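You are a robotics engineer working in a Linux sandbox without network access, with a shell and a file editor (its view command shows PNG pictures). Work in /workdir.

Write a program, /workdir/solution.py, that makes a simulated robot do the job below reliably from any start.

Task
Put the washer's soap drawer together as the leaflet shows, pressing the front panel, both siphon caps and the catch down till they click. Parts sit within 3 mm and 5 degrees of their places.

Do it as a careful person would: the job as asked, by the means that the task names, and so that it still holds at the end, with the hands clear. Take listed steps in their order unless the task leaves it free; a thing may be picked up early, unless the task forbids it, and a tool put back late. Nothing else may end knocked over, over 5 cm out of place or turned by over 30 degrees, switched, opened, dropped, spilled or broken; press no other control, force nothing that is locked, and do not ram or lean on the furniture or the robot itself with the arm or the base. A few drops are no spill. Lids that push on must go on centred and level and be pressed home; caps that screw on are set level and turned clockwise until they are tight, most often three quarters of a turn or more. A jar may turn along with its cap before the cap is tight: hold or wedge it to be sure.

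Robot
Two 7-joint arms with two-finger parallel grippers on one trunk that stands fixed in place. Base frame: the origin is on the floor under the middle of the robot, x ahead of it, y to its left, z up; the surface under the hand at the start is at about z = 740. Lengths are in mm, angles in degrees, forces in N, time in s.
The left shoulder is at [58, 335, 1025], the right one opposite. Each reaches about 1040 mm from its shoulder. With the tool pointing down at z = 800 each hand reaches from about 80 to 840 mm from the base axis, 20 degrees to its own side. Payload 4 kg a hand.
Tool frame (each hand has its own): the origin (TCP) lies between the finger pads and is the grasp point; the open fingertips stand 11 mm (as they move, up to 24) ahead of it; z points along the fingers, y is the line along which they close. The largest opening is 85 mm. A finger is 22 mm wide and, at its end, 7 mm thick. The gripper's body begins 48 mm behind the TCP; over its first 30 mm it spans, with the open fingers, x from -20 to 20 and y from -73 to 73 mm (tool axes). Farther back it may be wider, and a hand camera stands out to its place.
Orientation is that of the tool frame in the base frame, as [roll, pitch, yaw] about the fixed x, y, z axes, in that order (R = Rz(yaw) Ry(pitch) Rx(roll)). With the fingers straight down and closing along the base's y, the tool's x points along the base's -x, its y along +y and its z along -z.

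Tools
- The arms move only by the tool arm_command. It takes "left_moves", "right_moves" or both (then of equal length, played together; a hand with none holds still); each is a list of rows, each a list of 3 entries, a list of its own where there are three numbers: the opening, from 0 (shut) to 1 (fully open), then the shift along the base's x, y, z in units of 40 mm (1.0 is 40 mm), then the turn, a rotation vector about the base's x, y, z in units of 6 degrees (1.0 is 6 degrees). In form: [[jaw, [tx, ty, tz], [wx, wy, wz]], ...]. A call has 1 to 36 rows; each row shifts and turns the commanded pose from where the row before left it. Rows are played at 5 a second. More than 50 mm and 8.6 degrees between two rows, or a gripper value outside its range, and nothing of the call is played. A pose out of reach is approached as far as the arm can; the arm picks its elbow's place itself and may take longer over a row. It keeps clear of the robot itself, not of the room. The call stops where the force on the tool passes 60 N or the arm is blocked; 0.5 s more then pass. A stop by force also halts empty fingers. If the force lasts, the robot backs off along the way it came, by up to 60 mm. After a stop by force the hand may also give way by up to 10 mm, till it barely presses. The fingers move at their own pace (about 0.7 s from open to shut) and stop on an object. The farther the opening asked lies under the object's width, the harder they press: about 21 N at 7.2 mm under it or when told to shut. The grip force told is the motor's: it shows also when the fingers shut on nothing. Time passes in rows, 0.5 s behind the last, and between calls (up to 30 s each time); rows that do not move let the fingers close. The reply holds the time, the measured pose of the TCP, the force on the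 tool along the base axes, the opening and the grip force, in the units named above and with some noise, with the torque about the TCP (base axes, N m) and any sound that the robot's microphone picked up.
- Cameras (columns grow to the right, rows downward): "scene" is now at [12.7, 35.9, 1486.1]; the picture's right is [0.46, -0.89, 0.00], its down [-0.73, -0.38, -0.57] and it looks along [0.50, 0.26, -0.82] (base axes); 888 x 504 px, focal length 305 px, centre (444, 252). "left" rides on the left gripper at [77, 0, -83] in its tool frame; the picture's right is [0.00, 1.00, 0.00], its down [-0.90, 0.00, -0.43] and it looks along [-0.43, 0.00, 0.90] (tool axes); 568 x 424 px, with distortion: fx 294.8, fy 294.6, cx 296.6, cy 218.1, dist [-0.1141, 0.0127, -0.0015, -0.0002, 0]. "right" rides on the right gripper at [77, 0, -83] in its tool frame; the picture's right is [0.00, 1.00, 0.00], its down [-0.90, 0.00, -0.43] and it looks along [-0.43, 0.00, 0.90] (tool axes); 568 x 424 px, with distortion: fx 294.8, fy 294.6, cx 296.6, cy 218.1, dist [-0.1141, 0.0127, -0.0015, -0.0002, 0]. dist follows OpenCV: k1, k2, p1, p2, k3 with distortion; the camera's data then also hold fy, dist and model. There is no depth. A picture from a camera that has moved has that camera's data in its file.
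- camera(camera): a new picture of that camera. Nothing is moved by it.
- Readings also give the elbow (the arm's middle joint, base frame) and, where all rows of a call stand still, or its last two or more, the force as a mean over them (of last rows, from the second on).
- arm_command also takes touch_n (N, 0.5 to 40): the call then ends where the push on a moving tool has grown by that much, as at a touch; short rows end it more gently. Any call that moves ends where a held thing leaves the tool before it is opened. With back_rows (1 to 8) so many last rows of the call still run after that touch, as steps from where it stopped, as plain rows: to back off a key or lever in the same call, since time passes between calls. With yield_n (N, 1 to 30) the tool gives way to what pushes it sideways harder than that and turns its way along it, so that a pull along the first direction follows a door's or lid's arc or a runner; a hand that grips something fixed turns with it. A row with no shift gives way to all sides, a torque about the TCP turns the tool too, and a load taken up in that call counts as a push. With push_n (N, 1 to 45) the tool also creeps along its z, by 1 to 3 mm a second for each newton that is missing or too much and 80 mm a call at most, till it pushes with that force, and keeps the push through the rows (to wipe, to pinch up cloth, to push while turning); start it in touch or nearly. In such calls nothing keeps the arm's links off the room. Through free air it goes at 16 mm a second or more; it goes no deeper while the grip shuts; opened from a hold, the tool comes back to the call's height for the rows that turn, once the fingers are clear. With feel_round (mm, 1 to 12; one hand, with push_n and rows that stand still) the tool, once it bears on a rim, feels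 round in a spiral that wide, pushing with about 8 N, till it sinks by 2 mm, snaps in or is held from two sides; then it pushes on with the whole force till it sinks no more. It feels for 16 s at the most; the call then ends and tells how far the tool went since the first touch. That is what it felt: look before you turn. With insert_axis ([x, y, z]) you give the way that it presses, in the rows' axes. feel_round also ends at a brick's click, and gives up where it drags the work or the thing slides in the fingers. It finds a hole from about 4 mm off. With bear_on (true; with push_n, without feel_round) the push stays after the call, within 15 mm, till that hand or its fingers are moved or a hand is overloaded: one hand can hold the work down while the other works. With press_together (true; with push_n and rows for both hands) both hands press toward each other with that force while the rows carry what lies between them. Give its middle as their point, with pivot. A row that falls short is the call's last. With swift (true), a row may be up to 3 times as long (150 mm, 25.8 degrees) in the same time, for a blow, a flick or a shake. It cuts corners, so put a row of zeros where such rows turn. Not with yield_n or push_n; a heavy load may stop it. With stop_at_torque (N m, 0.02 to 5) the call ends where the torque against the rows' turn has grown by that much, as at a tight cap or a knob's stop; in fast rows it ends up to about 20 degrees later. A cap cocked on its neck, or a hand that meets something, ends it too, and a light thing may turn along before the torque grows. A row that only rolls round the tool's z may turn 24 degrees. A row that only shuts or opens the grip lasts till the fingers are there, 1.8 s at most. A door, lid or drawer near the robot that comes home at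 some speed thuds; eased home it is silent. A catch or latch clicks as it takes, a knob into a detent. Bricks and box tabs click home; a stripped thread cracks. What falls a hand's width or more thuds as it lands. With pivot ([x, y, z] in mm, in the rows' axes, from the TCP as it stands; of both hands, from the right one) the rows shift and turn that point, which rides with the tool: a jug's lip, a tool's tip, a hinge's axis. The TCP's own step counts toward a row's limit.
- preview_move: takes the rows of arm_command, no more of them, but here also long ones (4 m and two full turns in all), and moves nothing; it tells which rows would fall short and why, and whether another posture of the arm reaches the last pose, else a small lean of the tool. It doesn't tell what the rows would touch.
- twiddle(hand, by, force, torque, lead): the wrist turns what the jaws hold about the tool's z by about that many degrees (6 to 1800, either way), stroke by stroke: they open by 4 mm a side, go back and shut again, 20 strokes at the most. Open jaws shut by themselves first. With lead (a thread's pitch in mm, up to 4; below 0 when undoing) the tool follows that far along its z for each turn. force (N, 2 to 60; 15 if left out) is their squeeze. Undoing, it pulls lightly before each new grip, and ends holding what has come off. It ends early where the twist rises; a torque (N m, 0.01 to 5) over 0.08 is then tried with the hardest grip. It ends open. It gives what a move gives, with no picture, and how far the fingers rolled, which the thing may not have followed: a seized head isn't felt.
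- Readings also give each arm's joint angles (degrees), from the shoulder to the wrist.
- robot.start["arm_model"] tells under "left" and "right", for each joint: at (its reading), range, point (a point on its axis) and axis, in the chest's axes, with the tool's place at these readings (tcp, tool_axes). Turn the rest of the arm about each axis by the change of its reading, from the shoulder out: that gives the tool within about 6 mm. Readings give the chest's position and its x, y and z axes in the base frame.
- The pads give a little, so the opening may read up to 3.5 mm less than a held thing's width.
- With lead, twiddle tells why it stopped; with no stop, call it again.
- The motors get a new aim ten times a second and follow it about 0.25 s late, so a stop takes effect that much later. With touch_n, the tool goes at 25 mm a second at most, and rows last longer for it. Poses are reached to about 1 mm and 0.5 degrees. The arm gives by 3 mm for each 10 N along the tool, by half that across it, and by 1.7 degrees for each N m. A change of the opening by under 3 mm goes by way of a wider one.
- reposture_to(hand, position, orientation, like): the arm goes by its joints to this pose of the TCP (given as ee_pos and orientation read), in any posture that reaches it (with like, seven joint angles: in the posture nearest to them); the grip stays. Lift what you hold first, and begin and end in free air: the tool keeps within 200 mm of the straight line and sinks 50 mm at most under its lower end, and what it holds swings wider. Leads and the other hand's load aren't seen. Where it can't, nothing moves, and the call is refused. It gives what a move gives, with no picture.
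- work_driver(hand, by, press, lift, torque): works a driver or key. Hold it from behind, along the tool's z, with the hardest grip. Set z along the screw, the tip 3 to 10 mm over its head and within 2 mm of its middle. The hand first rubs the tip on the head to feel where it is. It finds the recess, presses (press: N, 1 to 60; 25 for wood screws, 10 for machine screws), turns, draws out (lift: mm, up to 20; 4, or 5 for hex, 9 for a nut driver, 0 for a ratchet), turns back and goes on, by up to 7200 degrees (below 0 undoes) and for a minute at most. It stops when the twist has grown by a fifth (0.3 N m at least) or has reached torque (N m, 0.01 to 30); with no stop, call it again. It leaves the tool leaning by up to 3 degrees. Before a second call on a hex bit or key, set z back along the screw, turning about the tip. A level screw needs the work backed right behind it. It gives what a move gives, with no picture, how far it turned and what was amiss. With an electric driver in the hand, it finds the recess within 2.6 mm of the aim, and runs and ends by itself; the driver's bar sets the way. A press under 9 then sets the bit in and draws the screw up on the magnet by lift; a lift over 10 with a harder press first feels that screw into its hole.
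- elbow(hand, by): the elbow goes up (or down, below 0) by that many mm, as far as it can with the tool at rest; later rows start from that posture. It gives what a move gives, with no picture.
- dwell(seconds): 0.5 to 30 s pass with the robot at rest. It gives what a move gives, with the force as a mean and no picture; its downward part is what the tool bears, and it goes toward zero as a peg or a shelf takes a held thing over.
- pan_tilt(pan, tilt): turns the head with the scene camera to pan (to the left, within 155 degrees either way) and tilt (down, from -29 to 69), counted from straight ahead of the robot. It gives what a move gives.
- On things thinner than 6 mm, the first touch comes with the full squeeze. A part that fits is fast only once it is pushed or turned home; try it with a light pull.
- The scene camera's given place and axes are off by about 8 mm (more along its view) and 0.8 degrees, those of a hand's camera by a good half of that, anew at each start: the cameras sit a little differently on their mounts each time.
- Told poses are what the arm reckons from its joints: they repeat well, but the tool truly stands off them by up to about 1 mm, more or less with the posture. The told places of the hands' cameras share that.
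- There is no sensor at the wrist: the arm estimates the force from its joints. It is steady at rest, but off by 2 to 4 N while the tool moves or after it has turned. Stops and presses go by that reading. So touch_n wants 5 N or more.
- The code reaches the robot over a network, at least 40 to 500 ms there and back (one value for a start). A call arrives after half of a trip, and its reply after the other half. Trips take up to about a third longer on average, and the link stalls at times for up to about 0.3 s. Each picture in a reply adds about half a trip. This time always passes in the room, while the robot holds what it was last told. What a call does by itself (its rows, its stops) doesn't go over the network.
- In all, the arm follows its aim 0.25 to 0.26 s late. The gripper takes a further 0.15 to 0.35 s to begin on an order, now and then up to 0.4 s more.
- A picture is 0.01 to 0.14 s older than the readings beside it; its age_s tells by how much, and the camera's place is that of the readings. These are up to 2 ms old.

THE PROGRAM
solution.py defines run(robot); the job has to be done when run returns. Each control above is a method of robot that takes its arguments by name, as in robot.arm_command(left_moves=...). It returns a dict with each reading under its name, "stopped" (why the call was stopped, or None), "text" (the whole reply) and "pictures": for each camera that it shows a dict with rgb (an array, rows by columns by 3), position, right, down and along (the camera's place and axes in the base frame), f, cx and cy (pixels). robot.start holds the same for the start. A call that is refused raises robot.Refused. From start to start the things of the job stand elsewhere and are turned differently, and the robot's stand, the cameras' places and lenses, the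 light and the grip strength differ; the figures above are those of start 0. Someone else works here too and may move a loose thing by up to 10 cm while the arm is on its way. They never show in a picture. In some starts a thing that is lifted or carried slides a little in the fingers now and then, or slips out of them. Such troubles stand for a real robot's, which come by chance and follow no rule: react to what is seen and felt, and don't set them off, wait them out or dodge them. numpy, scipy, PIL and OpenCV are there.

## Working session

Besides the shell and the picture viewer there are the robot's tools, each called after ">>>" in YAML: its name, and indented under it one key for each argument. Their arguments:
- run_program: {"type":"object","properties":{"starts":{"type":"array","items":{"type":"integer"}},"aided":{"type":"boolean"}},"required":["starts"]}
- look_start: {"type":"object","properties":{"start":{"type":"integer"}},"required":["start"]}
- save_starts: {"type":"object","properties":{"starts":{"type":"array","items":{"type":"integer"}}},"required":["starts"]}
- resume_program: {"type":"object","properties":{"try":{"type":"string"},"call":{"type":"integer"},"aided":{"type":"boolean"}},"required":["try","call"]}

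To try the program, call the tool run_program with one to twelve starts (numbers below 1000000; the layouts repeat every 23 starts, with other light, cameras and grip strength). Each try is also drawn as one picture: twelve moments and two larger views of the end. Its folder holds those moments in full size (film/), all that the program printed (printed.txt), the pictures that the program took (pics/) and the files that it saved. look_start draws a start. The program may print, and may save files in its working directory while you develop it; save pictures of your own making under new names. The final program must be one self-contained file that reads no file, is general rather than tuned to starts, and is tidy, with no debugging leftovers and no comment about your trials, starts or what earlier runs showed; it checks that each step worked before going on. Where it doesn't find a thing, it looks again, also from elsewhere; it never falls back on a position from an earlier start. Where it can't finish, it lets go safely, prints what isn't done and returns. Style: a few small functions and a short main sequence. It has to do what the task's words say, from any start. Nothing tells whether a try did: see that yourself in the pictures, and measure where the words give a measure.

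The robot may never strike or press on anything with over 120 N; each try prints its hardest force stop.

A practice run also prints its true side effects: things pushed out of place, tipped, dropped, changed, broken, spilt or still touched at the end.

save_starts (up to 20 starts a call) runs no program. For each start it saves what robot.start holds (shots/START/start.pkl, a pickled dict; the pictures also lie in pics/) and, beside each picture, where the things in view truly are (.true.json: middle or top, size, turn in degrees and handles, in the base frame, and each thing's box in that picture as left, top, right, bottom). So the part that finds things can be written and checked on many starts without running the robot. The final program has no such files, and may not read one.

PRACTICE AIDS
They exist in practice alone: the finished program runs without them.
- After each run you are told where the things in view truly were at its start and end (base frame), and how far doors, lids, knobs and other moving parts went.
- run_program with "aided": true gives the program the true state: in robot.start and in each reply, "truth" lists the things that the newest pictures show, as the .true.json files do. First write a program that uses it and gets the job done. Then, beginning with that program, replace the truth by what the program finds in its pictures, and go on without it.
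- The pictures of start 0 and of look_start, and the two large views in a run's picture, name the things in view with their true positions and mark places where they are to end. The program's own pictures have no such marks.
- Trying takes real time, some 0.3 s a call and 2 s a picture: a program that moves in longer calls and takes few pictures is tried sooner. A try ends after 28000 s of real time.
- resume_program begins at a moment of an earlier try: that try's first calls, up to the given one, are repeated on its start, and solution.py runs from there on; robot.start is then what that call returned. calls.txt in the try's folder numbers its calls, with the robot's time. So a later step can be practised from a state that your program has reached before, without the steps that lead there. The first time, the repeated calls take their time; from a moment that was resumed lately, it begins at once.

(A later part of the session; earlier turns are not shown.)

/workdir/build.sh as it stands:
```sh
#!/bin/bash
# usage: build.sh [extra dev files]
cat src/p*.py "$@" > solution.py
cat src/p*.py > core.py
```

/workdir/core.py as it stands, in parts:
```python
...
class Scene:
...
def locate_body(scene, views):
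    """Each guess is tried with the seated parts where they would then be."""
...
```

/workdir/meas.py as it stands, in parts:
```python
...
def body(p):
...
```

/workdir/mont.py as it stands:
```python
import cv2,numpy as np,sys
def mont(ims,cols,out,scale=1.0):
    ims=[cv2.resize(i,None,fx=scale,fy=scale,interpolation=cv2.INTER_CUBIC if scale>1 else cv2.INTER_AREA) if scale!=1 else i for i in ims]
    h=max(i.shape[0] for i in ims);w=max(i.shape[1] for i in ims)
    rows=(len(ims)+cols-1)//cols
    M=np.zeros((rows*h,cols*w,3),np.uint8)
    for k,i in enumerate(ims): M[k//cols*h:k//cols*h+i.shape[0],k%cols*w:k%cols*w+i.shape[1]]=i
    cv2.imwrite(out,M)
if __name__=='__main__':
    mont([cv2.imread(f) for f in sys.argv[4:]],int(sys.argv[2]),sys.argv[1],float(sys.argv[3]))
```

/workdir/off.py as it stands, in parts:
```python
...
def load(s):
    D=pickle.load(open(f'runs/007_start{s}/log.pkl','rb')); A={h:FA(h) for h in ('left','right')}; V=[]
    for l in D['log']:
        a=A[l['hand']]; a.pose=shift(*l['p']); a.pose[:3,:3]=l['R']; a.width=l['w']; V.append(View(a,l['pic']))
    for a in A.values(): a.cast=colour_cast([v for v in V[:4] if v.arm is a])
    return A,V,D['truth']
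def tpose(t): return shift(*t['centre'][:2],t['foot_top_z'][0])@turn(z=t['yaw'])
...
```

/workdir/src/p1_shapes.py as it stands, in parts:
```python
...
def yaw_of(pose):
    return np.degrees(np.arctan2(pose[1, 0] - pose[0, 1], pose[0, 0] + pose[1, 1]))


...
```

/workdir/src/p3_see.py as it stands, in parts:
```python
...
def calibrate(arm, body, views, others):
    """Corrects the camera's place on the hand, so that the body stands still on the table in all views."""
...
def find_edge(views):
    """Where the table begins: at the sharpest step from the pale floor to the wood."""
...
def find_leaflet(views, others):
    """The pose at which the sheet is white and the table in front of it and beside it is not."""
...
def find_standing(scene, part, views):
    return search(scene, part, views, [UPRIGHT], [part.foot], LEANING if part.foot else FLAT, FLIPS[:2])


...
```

```bash
cd /workdir && cat src/p4_arms.py src/p5_plan.py
```

```text
# ---------------------------------------------------------------- the arms

ELBOW_UP = [-15, 18, -38, 81, 11, 85, 148]


class Trouble(Exception):
    """A step did not work out."""


def tool_pose(point, yaw, tilt=0.0):
    """Fingers down; at yaw 0 the camera is on the robot's side, and a tilt above 0 lifts it."""
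    return shift(*point) @ turn(z=yaw) @ turn(y=tilt) @ DOWN


def steps(start, goal, stride=40.0, spin=0.0):
    """Even steps from one pose to another, which turn by the spin about the vertical on the way."""
    rest = untwist(inv(start) @ turn(z=-spin) @ goal)[:3]
    count = int(max(np.linalg.norm((goal - start)[:3, 3]) / stride, (np.linalg.norm(rest) + abs(spin)) / 8) + 0.999)
    poses = [turn(z=spin * t) @ start @ turn(*rest * t) for t in np.linspace(0, 1, count + 1)[1:]]
    for pose, point in zip(poses, np.linspace(start[:3, 3], goal[:3, 3], count + 1)[1:]):
        pose[:3, 3] = point
    return poses


class Arm:
    def __init__(self, robot, side):
        self.robot, self.side, self.sign = robot, side, 1 if side == 'left' else -1
        self.shoulder = np.add(robot.start['chest position'], robot.start['arm_model'][side]['point'][1])
        self.rest = tool_pose((400, 520 * self.sign, 1020), 75 * self.sign)
        self.mount, self.cast, self.calibrated = CAMERA, np.zeros(2), False
        self.load, self.span, self.hold, self.taken, self.clicked = None, 0.0, None, None, False
        self.note(robot.start)
        self.opening = min(self.width, 85.0)

    def note(self, reply):
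        self.pose = shift(*reply[f'{self.side}_ee_pos'])
        self.pose[:3, :3] = Rotation.from_euler('xyz', reply[f'{self.side}_orientation'], degrees=True).as_matrix()
        self.width = max(0.0, reply[f'{self.side}_gripper_width'])
        self.force = np.array(reply[f'{self.side}_contact_force'], float)
        self.clicked |= any(sound in (reply.get('text') or '') for sound in ('snap', 'click'))
        if self.load:
            self.load.pose = self.pose @ self.hold
        return reply

    def look(self):
        return View(self, self.robot.camera(camera=self.side)['pictures'][self.side])

    def wrist(self, tools):
        """With the elbow up: how far the arm is stretched, the wrist's bend, and its roll from mid-range."""
        stretch = tools[..., :3, 3] - 309 * tools[..., :3, 2] - self.shoulder
        length = np.linalg.norm(stretch, axis=-1, keepdims=True)
        ahead = stretch / length
        up = np.cross(ahead, np.cross([0, 0.3 * self.sign, 1], ahead))
        cosine = np.clip((length ** 2 + 314 ** 2 - 421 ** 2) / (2 * 314 * length), -1, 1)
        forearm = ahead * cosine - up / np.linalg.norm(up, axis=-1, keepdims=True) * np.sqrt(1 - cosine ** 2)
        x, y, z = (forearm[..., None] * tools[..., :3, :3]).sum(-2).T
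        return length[..., 0], np.degrees(np.arccos(np.clip(z, -1, 1))), np.degrees(np.arctan2(y, x))

    def reaches(self, tools, slack=0.0):
        length, bend, roll = self.wrist(tools)
        return (abs(length - 520) < 200 + slack) & (abs(bend - 62.5) < 42.5 + slack) & (abs(roll) < 156 + slack)

    def drawn_in(self, tool, by):
        toward = (self.shoulder - carry(tool, [0, 0, -309]))[:2]
        return shift(*toward / np.linalg.norm(toward) * by) @ tool

    def bulk(self):
        """The boxes of the hand and of its load, each with its pose in the tool frame."""
        load = [(self.load.shape.solids, self.hold)] if self.load else []
        return [(hand_boxes(max(self.opening, self.width)), np.eye(4))] + load

    def follow(self, poses, **options):
        """Plays the poses as rows, from where the tool stands."""
        rows = []
        for last, pose in zip([self.pose] + poses, poses):
            rows.append([self.opening / 85, ((pose - last)[:3, 3] / 40).tolist(), (untwist(pose @ inv(last))[:3] / 6).tolist()])
        for first in range(0, len(rows), 36):
            reply = self.note(self.robot.arm_command(**{f'{self.side}_moves': rows[first:first + 36]}, **options))
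            if self.load and (self.width < self.span - 2.5 or 'left the tool' in (reply['stopped'] or '')):
                part, self.load, self.load.astray = self.load, None, True
                raise Trouble(f'the {part.name} slipped out of the fingers')
            if reply['stopped']:
                break
        return reply

    def move(self, goal, stride=40.0, **options):
        return self.follow(steps(self.pose, goal, stride) + [goal], **options)

    def grip(self, opening):
        self.opening = float(np.clip(opening, 0, 85))
        return self.follow([self.pose] * 2)


# ---------------------------------------------------------------- planning

Plan = namedtuple('Plan', 'cost arm width hold goal direct')
REGRASP = 35.0


def lowest(bulk, tool):
    return min(carry(tool @ pose, box_corners(boxes))[..., 2].min() for boxes, pose in bulk)


def clearance(bulk, tool, points):
    """The least distance, up to 30, from the boxes that ride with the tool to the points."""
    gaps = [30.0]
    for boxes, pose in bulk:
        local = carry(inv(tool @ pose), points)
        near = (local > boxes[:, 0::2].min(0) - 30).all(1) & (local < boxes[:, 1::2].max(0) + 30).all(1)
        gaps.append(box_distance(boxes, local[near]).min(initial=30))
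    return min(gaps)


def overhead(bulk, tool, ceiling):
    """The pose raised until the hand and its load are over the ceiling."""
    return shift(z=max(0.0, ceiling - lowest(bulk, tool))) @ tool


def route(scene, arm, bulk, start, goal, ceiling, slack):
    """Poses that lead up, over the parts and round the leaflet, and down to the goal; None if there are none."""
    leaflet = scene.clutter(*scene.others(scene.leaflet))
    ends = [overhead(bulk, tool, ceiling) for tool in (start, goal)]
    short = wrap(yaw_of(goal @ DOWN) - yaw_of(start @ DOWN))
    for upright, by, spin in itertools.product((0, 1), (0, 40, 100, 180, 260), (short, short - np.copysign(360, short))):
        turning = [tool_pose(tool[:3, 3], yaw_of(tool @ DOWN)) for tool in ends] if upright else ends
        first, last = (arm.drawn_in(tool, np.clip(arm.wrist(tool)[0] - 450, 0, by)) for tool in turning)
        middle = steps(ends[0], first) + steps(first, last, 35, spin) + steps(last, ends[1]) + ends[1:]
        middle = [overhead(bulk, tool, ceiling) for tool in middle]
        if arm.reaches(np.array(middle), 6 + slack).all() and all(clearance(bulk, t, leaflet) > 12 - slack for t in middle):
            return steps(start, ends[0]) + middle[:-1] + steps(ends[1], goal) + [goal] * 2
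    return None


def travel(scene, arm, goal):
    routes = (route(scene, arm, arm.bulk(), arm.pose, goal, scene.ceiling(), slack) for slack in (0, 4, 8))
    poses = next(filter(None, routes), None)
    if poses is None:
        raise Trouble(f'the {arm.side} hand finds no way')
    stopped = arm.follow(poses)['stopped']
    if stopped:
        raise Trouble(stopped)


def strain(arm, tools, depths, ceiling, slack):
    """How awkward it is to work at each of these poses, where the hand comes down to that depth, and to
    get there from above; infinite where the arm can't."""
    above = tools.copy()
    above[:, 2, 3] += np.maximum(50, ceiling - depths)
    lean = np.degrees(np.arccos(np.clip(-tools[:, 2, 2], -1, 1)))
    length, _, roll = arm.wrist(tools)
    cost = lean / 2 + np.clip([(length - 600) / 30, (abs(roll) - 110) / 15, -arm.sign * tools[:, 1, 3] / 50], 0, None).sum(0)
    able = arm.reaches(tools, slack) & arm.reaches(above, slack + 6) & (lean < 67 + slack) & (depths > TABLE - slack / 2)
    return np.where(able, cost, np.inf)


def fingers_fit(tool, width, points, ceiling, margin):
    """Whether the opened hand has room at this pose and on its way down to it."""
    hand = [(hand_boxes(min(width + GAP, 85)), np.eye(4))]
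    rises = np.arange(0, max(ceiling - lowest(hand, tool), 1), 15)
    return all(clearance(hand, shift(z=z) @ tool, points) > margin for z in rises)


def cheapest_way(efforts, costs, starts, goal):
    """From the effort of each grasp at each place: the cost of the best way from one of the starts to the
    goal, and its legs as (grasp, from, to)."""
    to_go = np.where(np.arange(len(efforts)) == goal, 0.0, np.inf)
    for _ in range(4):
        arrivals = efforts + to_go[:, None]
        departures = efforts + arrivals.min(0) + costs + REGRASP
        to_go[goal + 1:] = departures[goal + 1:].min(1, initial=np.inf)
    place = starts[departures[starts].min(1).argmin()]
    total, legs = departures[place].min() - REGRASP, []
    while total < np.inf and place != goal:
        grasp = departures[place].argmin()
        legs.append((grasp, place, arrivals[:, grasp].argmin()))
        place = legs[-1][2]
    return total, legs


def plan_move(scene, thing, start, goal, stops=(), limit=np.inf):
    """The first leg of the easiest way that takes the thing to the goal, if need be set down and grasped anew
    at some of the stops; None if there is none under the limit. A thing in hand stays in that hand at first."""
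    holder, turns = scene.holding(thing), [turn(z=yaw) for yaw in thing.turns]
    ways = [(arm, *grasp) for arm in scene.arms for grasp in thing.grasps]
    fresh = len(ways)
    if holder:
        ways += [(holder, 0, holder.span - 4, t @ inv(holder.hold)) for t in turns]
    places = [start @ t for t in turns] + [goal] + list(stops)
    arms, costs, widths, tools = (np.array(column) for column in zip(*ways))
    corners = np.array([carry(tool, box_corners(hand_boxes(width)).reshape(-1, 3)) for tool, width in zip(tools, widths)])
    slack, ceiling, points = 4.0 * (np.arange(len(ways)) >= fresh), scene.ceiling(thing), scene.clutter(thing)
    efforts = np.full((len(places), len(ways)), np.inf)
    for (i, place), arm in itertools.product(enumerate(places), scene.arms):
        k = (arms == arm) & (tools[:, :3, 2] @ place[2, :3] < -0.3)
        efforts[i, k] = strain(arm, place @ tools[k], (corners[k] @ place[2, :3]).min(1) + place[2, 3], ceiling, slack[k])
    efforts[len(turns) + 1:] += np.array([min(lean_of(stop), 15) for stop in stops]).reshape(-1, 1)
    if holder:
        efforts[:len(turns)] = np.where(slack > 0, 0, np.inf)

    @cache
    def has_space(k, i):
        own = carry(places[i], thing.shape.skin[:0 if slack[k] else None])
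        return fingers_fit(places[i] @ tools[k], widths[k], np.vstack([points, own]),
                           max(ceiling, own[:, 2].max(initial=0)), 1.5 - slack[k] / 2)

    @cache
    def has_way(k, i, j):
        hand = [(hand_boxes(widths[k] + GAP), np.eye(4))]
        first = holder.pose if slack[k] and i < len(turns) else places[i] @ tools[k]
        return ((slack[k] or route(scene, arms[k], hand, arms[k].rest, first, scene.ceiling(), 0)) and route(
            scene, arms[k], hand + [(thing.shape.solids, inv(tools[k]))], first, places[j] @ tools[k], ceiling, slack[k]))

    def flaws(legs):
        yield from ((i, k) for k, *ends in legs for i in ends if not (holder and i < len(turns)) and not has_space(k, i))
        yield from ((j, k) for k, i, j in legs if not has_way(k, i, j))

    for _ in range(1500):
        cost, legs = cheapest_way(efforts, costs, np.arange(len(turns)), len(turns))
        flaw = next(flaws(legs), None) if cost < limit else None
        if cost >= limit:
            break
        if flaw is None:
            k, i, j = legs[0]
            hold = holder.hold if holder else inv(places[i] @ tools[k]) @ start
            return Plan(cost, arms[k], widths[k], hold, places[j] @ tools[k] @ hold, len(legs) == 1)
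        efforts[flaw] = np.inf
    return None


def has_room(thing, pose, points, margin):
    return clearance([(thing.shape.solids, np.eye(4))], pose, points) > margin


def free_stops(scene, part):
    """Poses on bare table, in each of the ways that the part can lie."""
    rng, points = np.random.default_rng(0), scene.clutter(part)
    for rest in part.rests:
        places = rng.uniform((scene.edge + 60, -400, 0), (720, 400, 360), (1500, 3))
        poses = (part.resting(x, y, turn(z=yaw) @ turn(*rest)) for x, y, yaw in places)
        yield from itertools.islice((pose for pose in poses if is_free(scene, part, pose, points)), 240 // len(part.rests))


def is_free(scene, part, pose, points):
    middle = carry(pose, part.shape.middle)
    ground = ((carry(pose, part.shape.skin) - middle) * 1.2 + middle) * [1, 1, 0] + [0, 0, TABLE]
    return (ground[:, 0].min() > scene.edge + 30 and has_room(part, pose, points, 25)
            and any(view.bare(ground) for view in scene.views))


def next_move(scene, part):
    """The plan for the part's way to its seat: straight there, unless setting it down first is much easier."""
    direct = plan_move(scene, part, part.pose, scene.seat(part))
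    if direct and (direct.cost < REGRASP + 10 or scene.holding(part)):
        return direct
    limit = direct.cost if direct else np.inf
    plan = plan_move(scene, part, part.pose, scene.seat(part), list(free_stops(scene, part)), limit) or direct
    if plan is None:
        raise Trouble(f'no hand can bring the {part.name} to its place')
    return plan


def lookouts(scene, arm, target, distance):
    """Poses from which the hand's camera faces the target, as (roll of the wrist, tilt, pose)."""
    points, bulk = scene.clutter(arm.load), arm.bulk()
    for yaw, tilt in itertools.product(range(0, 360, 20), (15, 0, -15, 30, 45, -30)):
        tool = tool_pose(target, yaw, tilt) @ shift(0.3 * distance - 77, 0, 83 - 0.95 * distance)
        if arm.reaches(tool) and lowest(bulk, tool) > scene.ceiling() and clearance(bulk, tool, points) > 25:
            yield arm.wrist(tool)[2], tilt, tool
```

```bash
cd /workdir && cat src/p6_steps.py
```

```text
# ---------------------------------------------------------------- looking round

NEAR_AND_FAR = [(470, 245, 1090, 8, 0), (690, 245, 1080, 8, -8)]
ELSEWHERE = [(620, 450, 1060, 50, 0), (560, 130, 1100, -20, -4)]


def apart(thing, pose, other):
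    """How far the thing's middle is shifted from one pose to the other, and by how many degrees it is turned."""
    angle = min(np.linalg.norm(untwist(inv(pose) @ other @ turn(z=yaw))[:3]) for yaw in thing.turns)
    if len(thing.turns) > 4:
        angle = lean_of(inv(pose) @ other)
    return np.linalg.norm(carry(pose, thing.shape.middle) - carry(other, thing.shape.middle)), angle


def park(scene, arm):
    if np.linalg.norm((arm.pose - arm.rest)[:3, 3]) > 20:
        travel(scene, arm, arm.rest)


def take_turn(scene, arm):
    """Gets the other arm out of the way."""
    for other in scene.arms:
        if other is not arm:
            park(scene, other)


def get_ready(scene, arm):
    """Brings the arm into the posture with the elbow up."""
    for x, y, z in ((470, 250, 1090), (450, 350, 1090), (400, 300, 1150)):
        pose = tool_pose((x, y * arm.sign, z), 10 * arm.sign)
        angles = Rotation.from_matrix(pose[:3, :3]).as_euler('xyz', degrees=True)
        with suppress(scene.robot.Refused):
            return arm.note(scene.robot.reposture_to(hand=arm.side, position=pose[:3, 3].tolist(),
                                                     orientation=angles.tolist(), like=ELBOW_UP))
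    raise Trouble(f'the {arm.side} arm cannot get into its posture')


def draw_back(scene, arm):
    """Opens empty fingers and lifts the hand clear, also of a part that may have fallen."""
    if not arm.load and arm.opening == 0:
        arm.grip(arm.width + GAP)
    arm.move(overhead(arm.bulk(), arm.pose, scene.ceiling() + 20), 8)


def overview(scene, thorough):
    """Views of the whole table from both hands."""
    views, stations = [], NEAR_AND_FAR + ELSEWHERE * thorough
    for arm in sorted(scene.arms, key=lambda arm: arm.sign * arm.pose[1, 3]):
        arm.opening = 0.0 if arm.load else 85.0
        for x, y, z, yaw, tilt in stations:
            if y < 200:
                take_turn(scene, arm)
            travel(scene, arm, tool_pose((x, y * arm.sign, z), yaw * arm.sign, tilt))
            views.append(arm.look())
        arm.cast = colour_cast(views[-len(stations):])
        if thorough:
            park(scene, arm)
    return views


def close_ups(scene, target, distance, arm=None):
    """Views of the target from three sides."""
    ways = {a: list(lookouts(scene, a, target, distance)) for a in ([arm] if arm else scene.arms)}
    arm, views = max(ways, key=lambda a: len(ways[a])), []
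    if not ways[arm]:
        raise Trouble('no camera gets there')
    take_turn(scene, arm)
    arm.opening = 0.0 if arm.load else 85.0
    for roll in np.array([140, 50, -40]) * arm.sign:
        travel(scene, arm, min(ways[arm], key=lambda way: abs(way[0] - roll) + 2 * abs(way[1] - 12))[2])
        views.append(arm.look())
    return views


def locate_body(scene, views):
    """Each guess is tried with the seated parts where they would then be."""
    body, fits = scene.body, []
    view, pose = guess_body(body, views)
    for guess in [pose, pose @ turn(z=180)] + ([] if body.pose is None else [level(body.pose)]):
        scene.place(body, guess)
        fits.append(fit(body, guess, [view], scene.seated(), [0.5, 0.5, 3, 6, 6, 5]))
    pose, match = max(fits, key=lambda f: f[1])
    scene.place(body, pose)
    if match < 0.6:
        raise Trouble('the drawer body is not found')


def locate_parts(scene, views):
    loose = [part for part in scene.parts if not part.seated and not scene.holding(part)]
    for part in loose:
        part.pose = None
    for part in sorted(loose, key=lambda part: (part.astray, -part.shape.radius)):
        found = seek(scene, part, views) if part.astray else find_standing(scene, part, views)
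        if found.score > 0.22:
            part.pose, part.play = found.pose, found.play
    plates = [part.pose for part in loose if part.pose is not None and part.play is LEANING]
    known = scene.holder.pose is not None
    if len(plates) == 2 or plates and not (known and np.linalg.norm((plates[0] - scene.holder.pose)[:2, 3]) < 28):
        scene.holder.pose = shift(*np.mean(plates, 0)[:2, 3], TABLE) @ turn(z=yaw_of(plates[0]))


def seek(scene, part, views):
    """Looks closely for a part that may have fallen: where its colour shows, else into the body."""
    found, middle = find_fallen(scene, part, views), carry(scene.body.pose, [0, 0, 40])
    for _ in range(3):
        target = carry(found.pose, part.shape.middle) if found.score > 0.05 else middle
        part.pose = found.pose
        close = close_ups(scene, target, 170 + 0.6 * part.shape.radius if found.score > 0.05 else 260)
        found = find_fallen(scene, part, close)
        if found.score > 0.4 and np.linalg.norm(carry(found.pose, part.shape.middle) - target) < 50:
            break
    part.pose = None
    return found


def survey(scene, thorough):
    for arm in scene.arms:
        draw_back(scene, arm)
    views = overview(scene, thorough)
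    scene.edge = find_edge(views)
    locate_body(scene, views)
    scene.leaflet.pose = find_leaflet(views, [scene.body])
    for arm in [arm for arm in scene.arms[::-1] if not arm.calibrated]:
        close = close_ups(scene, carry(scene.body.pose, [0, 0, 40]), 260, arm)
        arm.calibrated = calibrate(arm, scene.body, close + [v for v in views if v.arm is arm], [scene.leaflet])
        if not arm.calibrated:
            raise Trouble('the drawer body is not seen clearly')
        scene.leaflet.pose = find_leaflet(views, [scene.body])
    locate_parts(scene, views)
    scene.views = views


def confirm(scene, thing, view, play, least):
    """Measures a thing where it was last seen."""
    lean, height = thing.play
    pose, match = fit(thing, thing.pose, [view], scene.others(thing), [lean, lean, play, play, play, height])
    if match < least:
        raise Trouble(f'the {thing.name} is not where it was')
    scene.place(thing, pose)


def measure_body(scene, views):
    body = scene.body
    pose, match = fit(body, level(body.pose), views, scene.others(body), [0.15, 0.15, 1.5, 3, 3, 1])
    if match < 0.5:
        pose, match = fit(body, level(body.pose), views, scene.others(body), [0.15, 0.15, 4, 9, 9, 1])
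    if match < 0.5:
        raise Trouble('the drawer body is not where it was')
    scene.place(body, pose)


def measure_hold(arm, view):
    """Finds how the part sits in the fingers; it is taken to sit as before unless it has clearly slid."""
    part, pads = arm.load, view.tool @ shift(z=15)
    pose, match = fit(part, view.tool @ arm.taken, [view], [], [0.5, 1.0, 0.6, 1.2, 1.0, 0.5], pads)
    for play, least in ((1, 0.0), (2, 0.65)):
        slid, better = fit(part, pose, [view], [], [0.5, 12 * play, 0.6, 6 * play, 1.0, 8 * play], pads)
        if better > max(match + 0.1 * play, least) and max(apart(part, pose, slid)) > 2:
            pose, match, arm.taken = slid, better, inv(view.tool) @ slid
    arm.hold, part.pose = inv(view.tool) @ pose, pose


# ---------------------------------------------------------------- picking up and setting down

def come_over(scene, arm, tool):
    take_turn(scene, arm)
    travel(scene, arm, overhead(arm.bulk(), tool, scene.ceiling()))


def take(scene, thing, plan):
    arm = plan.arm
    arm.opening = min(plan.width + GAP, 85)
    come_over(scene, arm, shift(z=35) @ thing.pose @ inv(plan.hold))
    confirm(scene, thing, arm.look(), 5, 0.45)
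    tool = thing.pose @ inv(plan.hold)
    for height, stride, force in ((25, 40, 25), (0, 4, 10)):
        if arm.move(shift(z=height) @ tool, stride, touch_n=force)['stopped'] and (arm.pose - tool)[2, 3] > 1.5:
            raise Trouble(f'the fingers met something at the {thing.name}')
    confirm(scene, thing, arm.look(), 2, 0.3)
    arm.grip(0)
    if abs(arm.width - plan.width) > 2:
        raise Trouble(f'the fingers missed the {thing.name}')
    arm.load, arm.span = thing, arm.width
    arm.hold = arm.taken = inv(arm.pose) @ thing.pose


def pick_up(scene, part, plan):
    take(scene, part, plan)
    plan.arm.move(shift(z=35) @ plan.arm.pose, 10)
    measure_hold(plan.arm, plan.arm.look())


def let_go(arm):
    """Eases any push, opens the fingers and lifts them away."""
    arm.load = None
    if arm.force[2] > 4:
        arm.move(shift(z=0.3 * arm.force[2]) @ arm.pose)
    arm.grip(arm.width + GAP)
    arm.move(shift(z=50) @ arm.pose, 10)


def set_down(scene, arm, goal):
    part = arm.load
    come_over(scene, arm, goal @ inv(arm.hold))
    measure_hold(arm, arm.look())
    arm.move(shift(z=12) @ goal @ inv(arm.hold), 15, touch_n=15)
    measure_hold(arm, arm.look())
    arm.move(shift(z=-4) @ goal @ inv(arm.hold), 1.5, touch_n=7)
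    let_go(arm)
    part.pose, part.play, part.astray = goal, FLAT, lean_of(goal) > 1


def set_aside(scene, arm):
    """Sets the part in hand down on the table, if there is a way to."""
    part = arm.load
    plan = next(filter(None, (plan_move(scene, part, part.pose, stop) for stop in free_stops(scene, part))), None)
    if plan:
        set_down(scene, arm, plan.goal)


def seat_in_reach(scene, part, cost, margin):
    """Whether the part has room in its seat, and a hand can work there at less than this cost."""
    seat, loose = scene.seat(part), scene.clutter(part, scene.body, *scene.seated())
    return has_room(part, seat, loose, margin) and plan_move(scene, part, seat, seat, limit=cost)


def draw_body_near(scene, part):
    """Slides the body by as little as it takes to bring the part's seat within reach."""
    body, start, loose = scene.body, scene.body.pose, scene.clutter(scene.body, *scene.seated())
    moves = itertools.product(range(0, -141, -20), range(-80, 81, 20), range(-75, 76, 25))
    for x, y, yaw in sorted(moves, key=np.linalg.norm)[1:]:
        goal = shift(x, y) @ level(start) @ turn(z=yaw)
        if goal[0, 3] > scene.edge + 100 and all(has_room(body, pose, loose, 4) for pose in steps(start, goal, 10)):
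            scene.place(body, goal)
            suits = seat_in_reach(scene, part, 22, 8)
            scene.place(body, start)
            plan = suits and plan_move(scene, body, start, goal)
            if plan:
                take(scene, body, plan)
                plan.arm.move(goal @ inv(plan.arm.hold), 4, touch_n=25)
                return let_go(plan.arm)
    raise Trouble('the drawer body cannot be brought within reach')


# ---------------------------------------------------------------- putting in

def line_up(scene, arm, seat):
    """Measures the part and the body in one picture; gives the tool's pose with the part in its seat."""
    view = arm.look()
    measure_hold(arm, view)
    measure_body(scene, [view])
    return scene.body.pose @ seat @ inv(arm.hold)


def lower(scene, arm, seat):
    """Lowers the part until it touches; gives how far over its seat it then is."""
    part = arm.load
    for height in (8, 5, 3):
        arm.move(shift(z=part.stroke + height) @ line_up(scene, arm, seat), 8)
    home = line_up(scene, arm, seat)
    if not arm.move(shift(z=part.stroke - 5) @ home, 1, touch_n=7)['stopped']:
        arm.move(home @ arm.hold @ shift(0, part.nudge, -4) @ inv(arm.hold), 1.5, touch_n=8)
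    return (arm.pose - home)[2, 3]


def press(arm):
    """Presses harder and harder until the part clicks."""
    for force in (16, 28, 40):
        if not arm.clicked:
            arm.move(shift(z=-4 - force / 2.5) @ arm.pose, 1, touch_n=float(np.clip(force - arm.force[2], 5, 40)))
    return arm.clicked


def insert(scene, arm, goal):
    """Puts the part into its seat; where it catches on the way, it is lifted and tried a little aside."""
    part, seat = arm.load, inv(scene.body.pose) @ goal
    come_over(scene, arm, goal @ inv(arm.hold))
    for aside in ((0, 0), (0, 0), (0, 0.9), (0, -0.9), (0.9, 0), (-0.9, 0)):
        arm.clicked = False
        height = lower(scene, arm, seat @ shift(*aside))
        if height < (part.stroke - 7 if part.clicks else 2.5):
            part.seated = press(arm) if part.clicks else True
            let_go(arm)
            return check_seats(scene, [part], [arm.look()])
        arm.move(shift(z=part.stroke + 8 - height) @ arm.pose, 5)
    set_aside(scene, arm)
    part.astray = True
    raise Trouble(f'the {part.name} does not go in')


def check_seats(scene, parts, views):
    """Makes sure that the parts which only lie in their seats are seen there."""
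    measure_body(scene, views)
    for part in [part for part in parts if not part.clicks]:
        pose, match = fit(part, part.pose, views, scene.others(part), [2, 2, 3, 7, 7, 1])
        distance, angle = apart(part, part.pose, pose)
        if match < 0.15 or distance > 5 or angle > 6:
            part.seated, part.astray = False, True
            raise Trouble(f'the {part.name} is not seen in its place')


def has_entered(scene, part):
    """Whether a part that is not in hand is in its seat, or so far on its way that a press will do."""
    x, y, z = carry(inv(scene.seat(part)) @ part.pose, part.shape.middle) - part.shape.middle
    upright = apart(part, scene.seat(part), part.pose)[1] < (8 if part.clicks else 4)
    return upright and np.hypot(x, y) < (4.5 if part.clicks else 2.5) and z < (part.stroke - 4 if part.clicks else 2.5)


def tamp(scene, part):
    """Presses a part home with the shut fingertips. One that is down and gives no more had clicked before."""
    seat = scene.seat(part)
    plan = plan_move(scene, part, seat, seat)
    if plan is None:
        raise Trouble(f'no hand reaches the {part.name}')
    arm, tool, top = plan.arm, seat @ inv(plan.hold), [*part.grips[0].point[:2], part.shape.corners[:, 2].max()]
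    tip = min(carry(tool, [(x, 0, finger_reach(0)) for x in (0, -11, 11)]), key=lambda point: round(point[2] - tool[2, 3]))
    arm.opening, arm.clicked = 0.0, False
    come_over(scene, arm, shift(*carry(seat, top) - tip) @ shift(z=part.stroke) @ tool)
    measure_body(scene, [arm.look()])
    home = shift(*carry(scene.seat(part), top) - tip) @ tool
    arm.move(shift(z=part.stroke + 3) @ home, 8)
    arm.move(shift(z=-4) @ home, 1.5, touch_n=8)
    part.seated = press(arm) or abs((arm.pose - home)[2, 3] + 0.3 * arm.force[2]) < 2
    arm.move(shift(z=50) @ arm.pose, 10)
    if not part.seated:
        part.astray = True
        raise Trouble(f'the {part.name} does not click')


# ---------------------------------------------------------------- the job

def advance(scene, part):
    """Does the next thing that brings the part nearer to its seat."""
    if part.pose is None:
        part.astray = True
        raise Trouble(f'the {part.name} is not found')
    if scene.holding(part):
        plan = next_move(scene, part)
        (insert if plan.direct else set_down)(scene, plan.arm, plan.goal)
    elif has_entered(scene, part) and part.clicks:
        tamp(scene, part)
    elif has_entered(scene, part):
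        part.seated = True
    elif seat_in_reach(scene, part, 50, 2.5):
        pick_up(scene, part, next_move(scene, part))
    else:
        scene.views = []
        draw_body_near(scene, part)


def assemble(scene):
    """Works on the first part that is missing and looks the drawer over at the end. After any trouble the
    table is surveyed anew, from more sides if the trouble stays."""
    troubles = Counter()
    for _ in range(150):
        part = next((part for part in scene.parts if not part.seated), None)
        try:
            if not scene.views:
                survey(scene, troubles[part] > 1)
            elif part:
                advance(scene, part)
            else:
                return check_seats(scene, scene.parts, close_ups(scene, carry(scene.body.pose, [0, 0, 50]), 260))
        except Trouble as trouble:
            troubles[part] += 1
            if troubles[part] == 10:
                raise
            print(f'Looking again: {trouble}')
            scene.views = []
            if part and troubles[part] > 2:
                part.astray = True
    raise Trouble('the work does not come to an end')


def clear_hand(scene, arm):
    """Sets down what the hand still holds and takes the hand away."""
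    with suppress(Trouble):
        draw_back(scene, arm)
        if arm.load:
            set_aside(scene, arm)
    with suppress(Trouble):
        if arm.load:
            arm.move(shift(z=TABLE - 3 - lowest(arm.bulk(), arm.pose)) @ arm.pose, 3, touch_n=7)
            let_go(arm)
    with suppress(Trouble):
        park(scene, arm)


def run(robot):
    scene = Scene(robot)
    try:
        for arm in scene.arms:
            get_ready(scene, arm)
        assemble(scene)
    except (Trouble, robot.Refused) as trouble:
        missing = ', '.join(part.name for part in scene.parts if not part.seated) or 'the last check'
        print(f'Stopped because {trouble}. Not done: {missing}.')
    for arm in sorted(scene.arms, key=lambda arm: not arm.load):
        clear_hand(scene, arm)
```

```bash
cd /workdir && cat dev.py off.py t2.py lg.sh vw.py
```

```text
# ================= dev hooks
import pickle, re, time, traceback
np.set_printoptions(precision=1, suppress=True, linewidth=200)
LOG = open('log.txt', 'w')
DEV = dict(n=0, views=[], scene=None, t=0, quiet=0)
def log(*a): print('%6.1f' % DEV['t'], *a, file=LOG, flush=True)
_note = Arm.note
def _n(self, reply):
    r = _note(self, reply); DEV['t'] = reply.get('t', 0); self.q = reply[f'{self.side}_joint angles']; DEV['truth'] = reply.get('truth') or DEV.get('truth')
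    tx = reply.get('text', '') or ''
    extra = [l for l in tx.split('\n') if re.search('sound|heard|click|thud|short|reach', l, re.I)]
    if reply.get('stopped') or extra: log('   >', self.side, (reply.get('stopped') or '').replace('the force on the tool changed by as much as was asked; the commanded pose now','TOUCH@').split('@')[0][:130], '|', ' '.join(extra)[:200], 'F', self.force)
    if abs(self.q[6]) > 172 or abs(self.q[5]) > 114 or self.q[2] > 40: log('   joints', self.side, self.q)
    return r
Arm.note = _n
_follow = Arm.follow
def _fo(self, poses, **o):
    try: r = _follow(self, poses, **o)
    except Trouble: log('SLIP', self.side, self.pose[:3, 3], 'from', poses[0][:3, 3], 'to', poses[-1][:3, 3], 'w', self.width); raise
    e = untwist(inv(poses[-1]) @ self.pose)
    if not r['stopped'] and abs(e).max() > 3 and not o: log('   off', self.side, e, np.round(self.wrist(poses[-1])))
    return r
Arm.follow = _fo
_look = Arm.look
def _l(self):
    v = _look(self); v.n = DEV['n']; DEV['n'] += 1
    DEV['views'].append(dict(side=self.side, tool=v.tool, width=v.width, lens=v.lens, dist=v.distortion, mount=self.mount, cast=self.cast, fits=[], t=DEV['t']))
    cv2.imwrite('v%03d.png' % v.n, np.uint8(v.rgb[:, :, ::-1]))
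    return v
Arm.look = _l
_fit = fit
def fit(thing, pose, views, others, leeway, pivot=None):
    p, m = _fit(thing, pose, views, others, leeway, pivot)
    if DEV['quiet']: return p, m
    pv = shift(*carry(pose, thing.shape.middle)) if pivot is None else pivot
    if DEV.get('on'): log('   fit', thing.name, 'v', [v.n for v in views], untwist(inv(pv) @ p @ inv(pose) @ pv), '%.2f' % m)
    for v in views: DEV['views'][v.n]['fits'].append(dict(name=thing.name, start=pose, pose=p, match=m, leeway=leeway, pivot=pivot, others=[(t.name, t.pose) for t in others], mount=v.arm.mount))
    return p, m
def _wrap(name, show, quiet=0):
    f = globals()[name]
    def g(*a, **k):
        DEV['quiet'] += quiet; t0 = time.process_time()
        try: r = f(*a, **k)
        except Trouble as e:
            if not hasattr(e, 'told'): log('TROUBLE in', name, e); e.told = 1
            raise
        finally: DEV['quiet'] -= quiet
        DEV['cpu'] = time.process_time() - t0
        show(r, *a, **k); return r
    globals()[name] = g
def xyz(p): return None if p is None else np.r_[p[:3, 3], yaw_of(p), lean_of(p)]
def _found(tag):
    def show(r, sc, p, views):
        if DEV['quiet']: return
        log(tag, p.name, xyz(r.pose), '%.2f' % r.score, r.play, [v.n for v in views], 'cpu %.0f' % DEV['cpu'])
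        for v in views:
            if tag == 'FALLEN': DEV['views'][v.n]['fits'].append(dict(name=p.name, start=r.pose, pose=r.pose, match=r.score, leeway=[], pivot=None, others=[(t.name, t.pose) for t in sc.others(p)], mount=v.arm.mount, edge=sc.edge))
    return show
_wrap('calibrate', lambda r, arm, body, *a: log('cal', arm.side, r, untwist(inv(CAMERA) @ arm.mount), xyz(body.pose)))
_wrap('find_standing', _found('find'), 1); _wrap('find_fallen', _found('FALLEN'), 1)
_wrap('locate_body', lambda r, s, v: log('find body', xyz(s.body.pose), 'edge', s.edge))
_wrap('find_leaflet', lambda r, *a: log('leaflet', xyz(r)))
for _f_ in ('advance', 'insert', 'check_seats'): _wrap(_f_, lambda *a: None)
_wrap('lower', lambda r, s, a, *k: log('  down %.1f' % r, 'F', a.force, 'w', a.width))
_wrap('press', lambda r, a: log('  press', r, 'F', a.force))
_wrap('tamp', lambda r, s, p: log('TAMPED', p.name))
_wrap('next_move', lambda r, s, p: log('PLAN', p.name, 'held' if s.holding(p) else 'pick', r.arm.side, 'w%.0f cost %.0f' % (r.width, r.cost), 'tilts %.0f %.0f' % (lean_of(p.pose @ inv(r.hold) @ DOWN), lean_of(r.goal @ inv(r.hold) @ DOWN)), 'seat' if r.direct else xyz(r.goal), 'cpu %.0f' % DEV['cpu']))
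_wrap('set_down', lambda r, s, a, g: log('SET DOWN', xyz(g)))
_wrap('draw_body_near', lambda r, s, p: log('BODY SLID', xyz(s.body.pose), 'cpu %.0f' % DEV['cpu']))
_wrap('survey', lambda r, *a: DEV.update(on=1))
_wrap('pick_up', lambda r, s, p, plan: log('  held', plan.arm.width, untwist(inv(plan.hold) @ plan.arm.hold)))
_run = run
def run(robot):
    try: _run(robot)
    except Exception: log(traceback.format_exc()); print(traceback.format_exc()[-250:])
    pickle.dump(DEV['views'], open('views.pkl', 'wb')); log('END cpu', round(time.process_time()))
"""offline helpers"""
import pickle,subprocess,time
subprocess.run('cat src/p*.py > core.py',shell=True)
from core import *
from mont import mont
np.set_printoptions(precision=2,suppress=True,linewidth=200)
STARTS=(1,2,3,4,5,6,7,8,9,11,13,21)
class FA:
    def __init__(s,n): s.side=n; s.mount=CAMERA; s.cast=np.zeros(2)
def load(s):
    D=pickle.load(open(f'runs/007_start{s}/log.pkl','rb')); A={h:FA(h) for h in ('left','right')}; V=[]
    for l in D['log']:
        a=A[l['hand']]; a.pose=shift(*l['p']); a.pose[:3,:3]=l['R']; a.width=l['w']; V.append(View(a,l['pic']))
    for a in A.values(): a.cast=colour_cast([v for v in V[:4] if v.arm is a])
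    return A,V,D['truth']
def tpose(t): return shift(*t['centre'][:2],t['foot_top_z'][0])@turn(z=t['yaw'])
def draw(v,items,sc=2,others=(),im=None):
    """items: (shape,pose,colour)"""
    if im is None: im=cv2.resize(np.uint8(v.rgb[:,:,::-1]),None,fx=sc,fy=sc,interpolation=cv2.INTER_CUBIC)
    for sh,pose,c in items:
        X,_,_=sh.edges(carry(inv(pose),v.camera[:3,3])); X=carry(pose,X); X=X[v.shows(X,others)]
        for q in v.project(X): cv2.circle(im,tuple(np.round(((q+.5)*sc-.5)*16).astype(int)),10,c,-1,cv2.LINE_AA,4)
    return im
from off import *
import sys
class R: start=pickle.load(open('shots/0/start.pkl','rb'))
TN={'front panel':'drawer front panel','drawer body':'soap drawer body'}
def err(p,t,sym=360):
    q=tpose(t); return np.r_[p[:3,3]-q[:3,3],(yaw_of(p)-t['yaw']+sym/2)%sym-sym/2]
for s in map(int,sys.argv[1:]):
    A,V,T=load(s); S=Scene(R); body,parts,leaf=S.body,S.parts,S.leaflet; t0=time.time()
    body.pose,m=find_body(body,V[:2]); o=f'{s} '
    for a in A.values():
        ok=calibrate(a,body,[v for v in V if v.arm is a],[]); o+=f"{ok} {err(body.pose,T['soap drawer body'])[[0,1,3]].round(1)}"
    leaf.pose=find_leaflet(V[:4],[body]); known=[body,leaf]
    for p in sorted(parts,key=lambda p:-p.shape.radius):
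        p.pose,sc=find_part(p,V[:4],known)
        if p.pose is None: o+=f' {p.name} NONE'; continue
        _,sc2=find_part(p,V[:4],known+[p])
        known.append(p); n=TN.get(p.name,p.name)
        e=err(p.pose,T[n],360/len(p.turns))[[0,1,3]] if n in T else np.zeros(3)
        if 'cap' in n: e[2]=0
        o+=f' {p.name[:2]+p.name[-3:]} {sc*100:.0f}/{sc2*100:.0f}'+(str(e.round(0)) if abs(e).max()>2 else '')
    print(o,'t',round(time.time()-t0,1))
#!/bin/bash
# compact log: lg.sh RUN [pattern]
grep -v "^ \+\(File\|~\|r =\|try\|\^\)" runs/$1/log.txt | cut -c1-${W:-135}
"""usage: vw.py RUNDIR scale cols crop(x0,y0,x1,y1|-) n..."""
from off import *
import sys,glob
class R: start=pickle.load(open('shots/0/start.pkl','rb'))
SC=Scene(R); TH={t.name:t for t in SC.parts+[SC.body,SC.holder,SC.leaflet]}
import copy
def rundir(r): return glob.glob(f'runs/*{r}*')[0] if not r.startswith('runs') else r
def getview(r,n,cache={}):
    r=rundir(r)
    if r not in cache: cache[r]=pickle.load(open(r+'/views.pkl','rb'))
    d=cache[r][n]; v=View.__new__(View); a=FA(d['side']); a.mount=d['fits'][-1]['mount'] if d['fits'] else d['mount']; a.cast=d['cast']
    v.arm=a; v.tool=d['tool']; v.width=d['width']; v.lens=d['lens']; v.distortion=d['dist']; v.n=n
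    v.rgb=cv2.imread(r+'/v%03d.png'%n)[:,:,::-1].astype(np.float32); v.size=np.array(v.rgb.shape[1::-1]); v.fits=d['fits']
    return v
def oth(f):
    o=[]
    for n,p in f['others']: t=copy.copy(TH[n]); t.pose=p; o.append(t)
    return o
if __name__=='__main__':
    r=sys.argv[1]; sc=float(sys.argv[2]); ims=[]
    for n in sys.argv[5:]:
        v=getview(r,int(n.rstrip('r'))); im=draw(v,[],sc)
        if not n.endswith('r'):
            for f in {f['name']:f for f in v.fits}.values(): im=draw(v,[(TH[f['name']].shape,f['pose'],(255,0,255) if 'body' in f['name'] else (0,0,255))],sc,oth(f),im)
        if sys.argv[4]!='-': x0,y0,x1,y1=(int(float(k)*sc) for k in sys.argv[4].split(',')); im=im[y0:y1,x0:x1].copy()
        cv2.putText(im,n,(4,16),0,.6,(0,255,0),2); ims.append(im)
    mont(ims,int(sys.argv[3]),'v/a.png')
```

```bash
cd /workdir && cat > t2.py <<'EOF'
from off import *
import sys
class R: start=pickle.load(open('shots/0/start.pkl','rb'))
TN={'front panel':'drawer front panel','drawer body':'soap drawer body'}
def err(p,t,sym=360):
    q=tpose(t); return np.r_[p[:3,3]-q[:3,3],(yaw_of(p)-t['yaw']+sym/2)%sym-sym/2]
for s in map(int,sys.argv[1:]):
    A,V,T=load(s); S=Scene(R); body,parts,leaf=S.body,S.parts,S.leaflet; t0=time.time()
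    S.edge=find_edge(V[:4]); locate_body(S,V[:4]); o=f'{s} edge {S.edge} '
    for a in A.values():
        ok=calibrate(a,body,[v for v in V if v.arm is a],[]); o+=f"{ok} {err(body.pose,T['soap drawer body'])[[0,1,3]].round(1)}"
    leaf.pose=find_leaflet(V[:4],[body])
    for p in sorted(parts,key=lambda p:-p.shape.radius):
        f=find_standing(S,p,V[:4]); p.pose=f.pose
        if p.pose is None: o+=f' {p.name} NONE'; continue
        sc2=find_standing(S,p,[]).score
        n=TN.get(p.name,p.name)
        e=err(p.pose,T[n],360/len(p.turns))[[0,1,3]] if n in T else np.zeros(3)
        if 'cap' in n: e[2]=0
        o+=f' {p.name[:2]+p.name[-3:]} {f.score*100:.0f}'+(str(e.round(0)) if abs(e).max()>2 else '')
    print(o,'t',round(time.time()-t0,1),flush=True)
EOF
(python3 t2.py 1 2 3 4 5 6 > /tmp/a.txt 2>&1 &  sleep 2; python3 t2.py 7 8 9 11 13 21 > /tmp/b.txt 2>&1; wait); cat /tmp/a.txt /tmp/b.txt
```

```text
1 edge 431.0 True [-1.   1.3 -0.3]True [-1.2  0.4 -0.4] frnel 91 bllle 96 taeve 63 yelle 72 liate 86 poomb 59 retch 85 yecap 90 blcap 90 t 19.2
2 edge 386.0 True [ 0.1  0.2 -0.2]True [ 0.3 -0.7 -0.4] frnel 93 bllle 94 taeve 80 yelle 82[ 1. -2. -0.] liate 84 poomb 73 retch 88 yecap 91 blcap 89 t 17.1
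3 edge 335.0 True [-0.5  0.1  0.2]True [-0.8 -1.1  0. ] frnel 90[-2. -1.  0.] bllle 93 taeve 79 yelle 70 liate 92 poomb 67 retch 88 yecap 95 blcap 91 t 14.3
4 edge 389.0 True [ 1.1 -0.3 -0.2]True [ 0.6  0.3 -0.3] frnel 93 bllle 83 taeve 70 yelle 74 liate 89 poomb 71 retch 90 yecap 79 blcap 89 t 18.7
5 edge 437.0 True [ 1.1 -0.4  0.3]True [ 0.3 -0.8  0.3] frnel 88 bllle 90 taeve 89 yelle 76 liate 92 poomb 60 retch 88 yecap 64 blcap 96 t 17.4
6 edge 437.0 True [-0.6 -0.1  0.4]True [-0.4 -0.5  0.4] frnel 94 bllle 84 taeve 77 yelle 75 liate 88 poomb 62 retch 85 yecap 68 blcap 97 t 18.3
7 edge 431.0 True [ 0.1 -0.7 -0.3]True [ 0.4 -1.4 -0.4] frnel 93 bllle 91 taeve 66 yelle 66 liate 85 poomb 69 retch 86 yecap 81 blcap 97 t 17.6
8 edge 389.0 True [3.9 2.5 0.2]True [-0.6  0.1  0.3] frnel 80[3. 2. 0.] bllle 59[ 4.  3. -0.] taeve 63 yelle 52 liate 46[3. 3. 1.] poomb 39[4. 3. 1.] retch 86[ 4.  3. -0.] yecap 62[2. 4. 0.] blcap 91[4. 2. 0.] t 20.2
9 edge 431.0 True [-1.4  0.4  0.2]True [-0.9  0.6  0.2] frnel 65 bllle 87 taeve 86 yelle 85 liate 90 poomb 64 retch 74 yecap 82 blcap 87 t 18.4
11 edge 389.0 True [ 0.4 -0.3  0. ]True [ 0.6 -0.7 -0. ] frnel 90 bllle 86 taeve 81 yelle 75 liate 92 poomb 77 retch 86 yecap 90 blcap 86 t 17.3
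13 edge 434.0 True [ 0.5 -0.1  0.4]True [-0.4  0.1  0.4] frnel 94 bllle 84 taeve 65 yelle 73 liate 91 poomb 69 retch 79 yecap 83 blcap 85 t 16.9
21 edge 383.0 True [-0.2 -0.2  0.4]True [ 0.5 -0.1  0.3] frnel 72 bllle 83 taeve 91 yelle 82 liate 91 poomb 78 retch 73 yecap 74 blcap 88 t 15.3
```

```bash
cd /workdir && ./build.sh dev.py && python3 -c "import ast;ast.parse(open('solution.py').read())"
```

```text
(no output)
```

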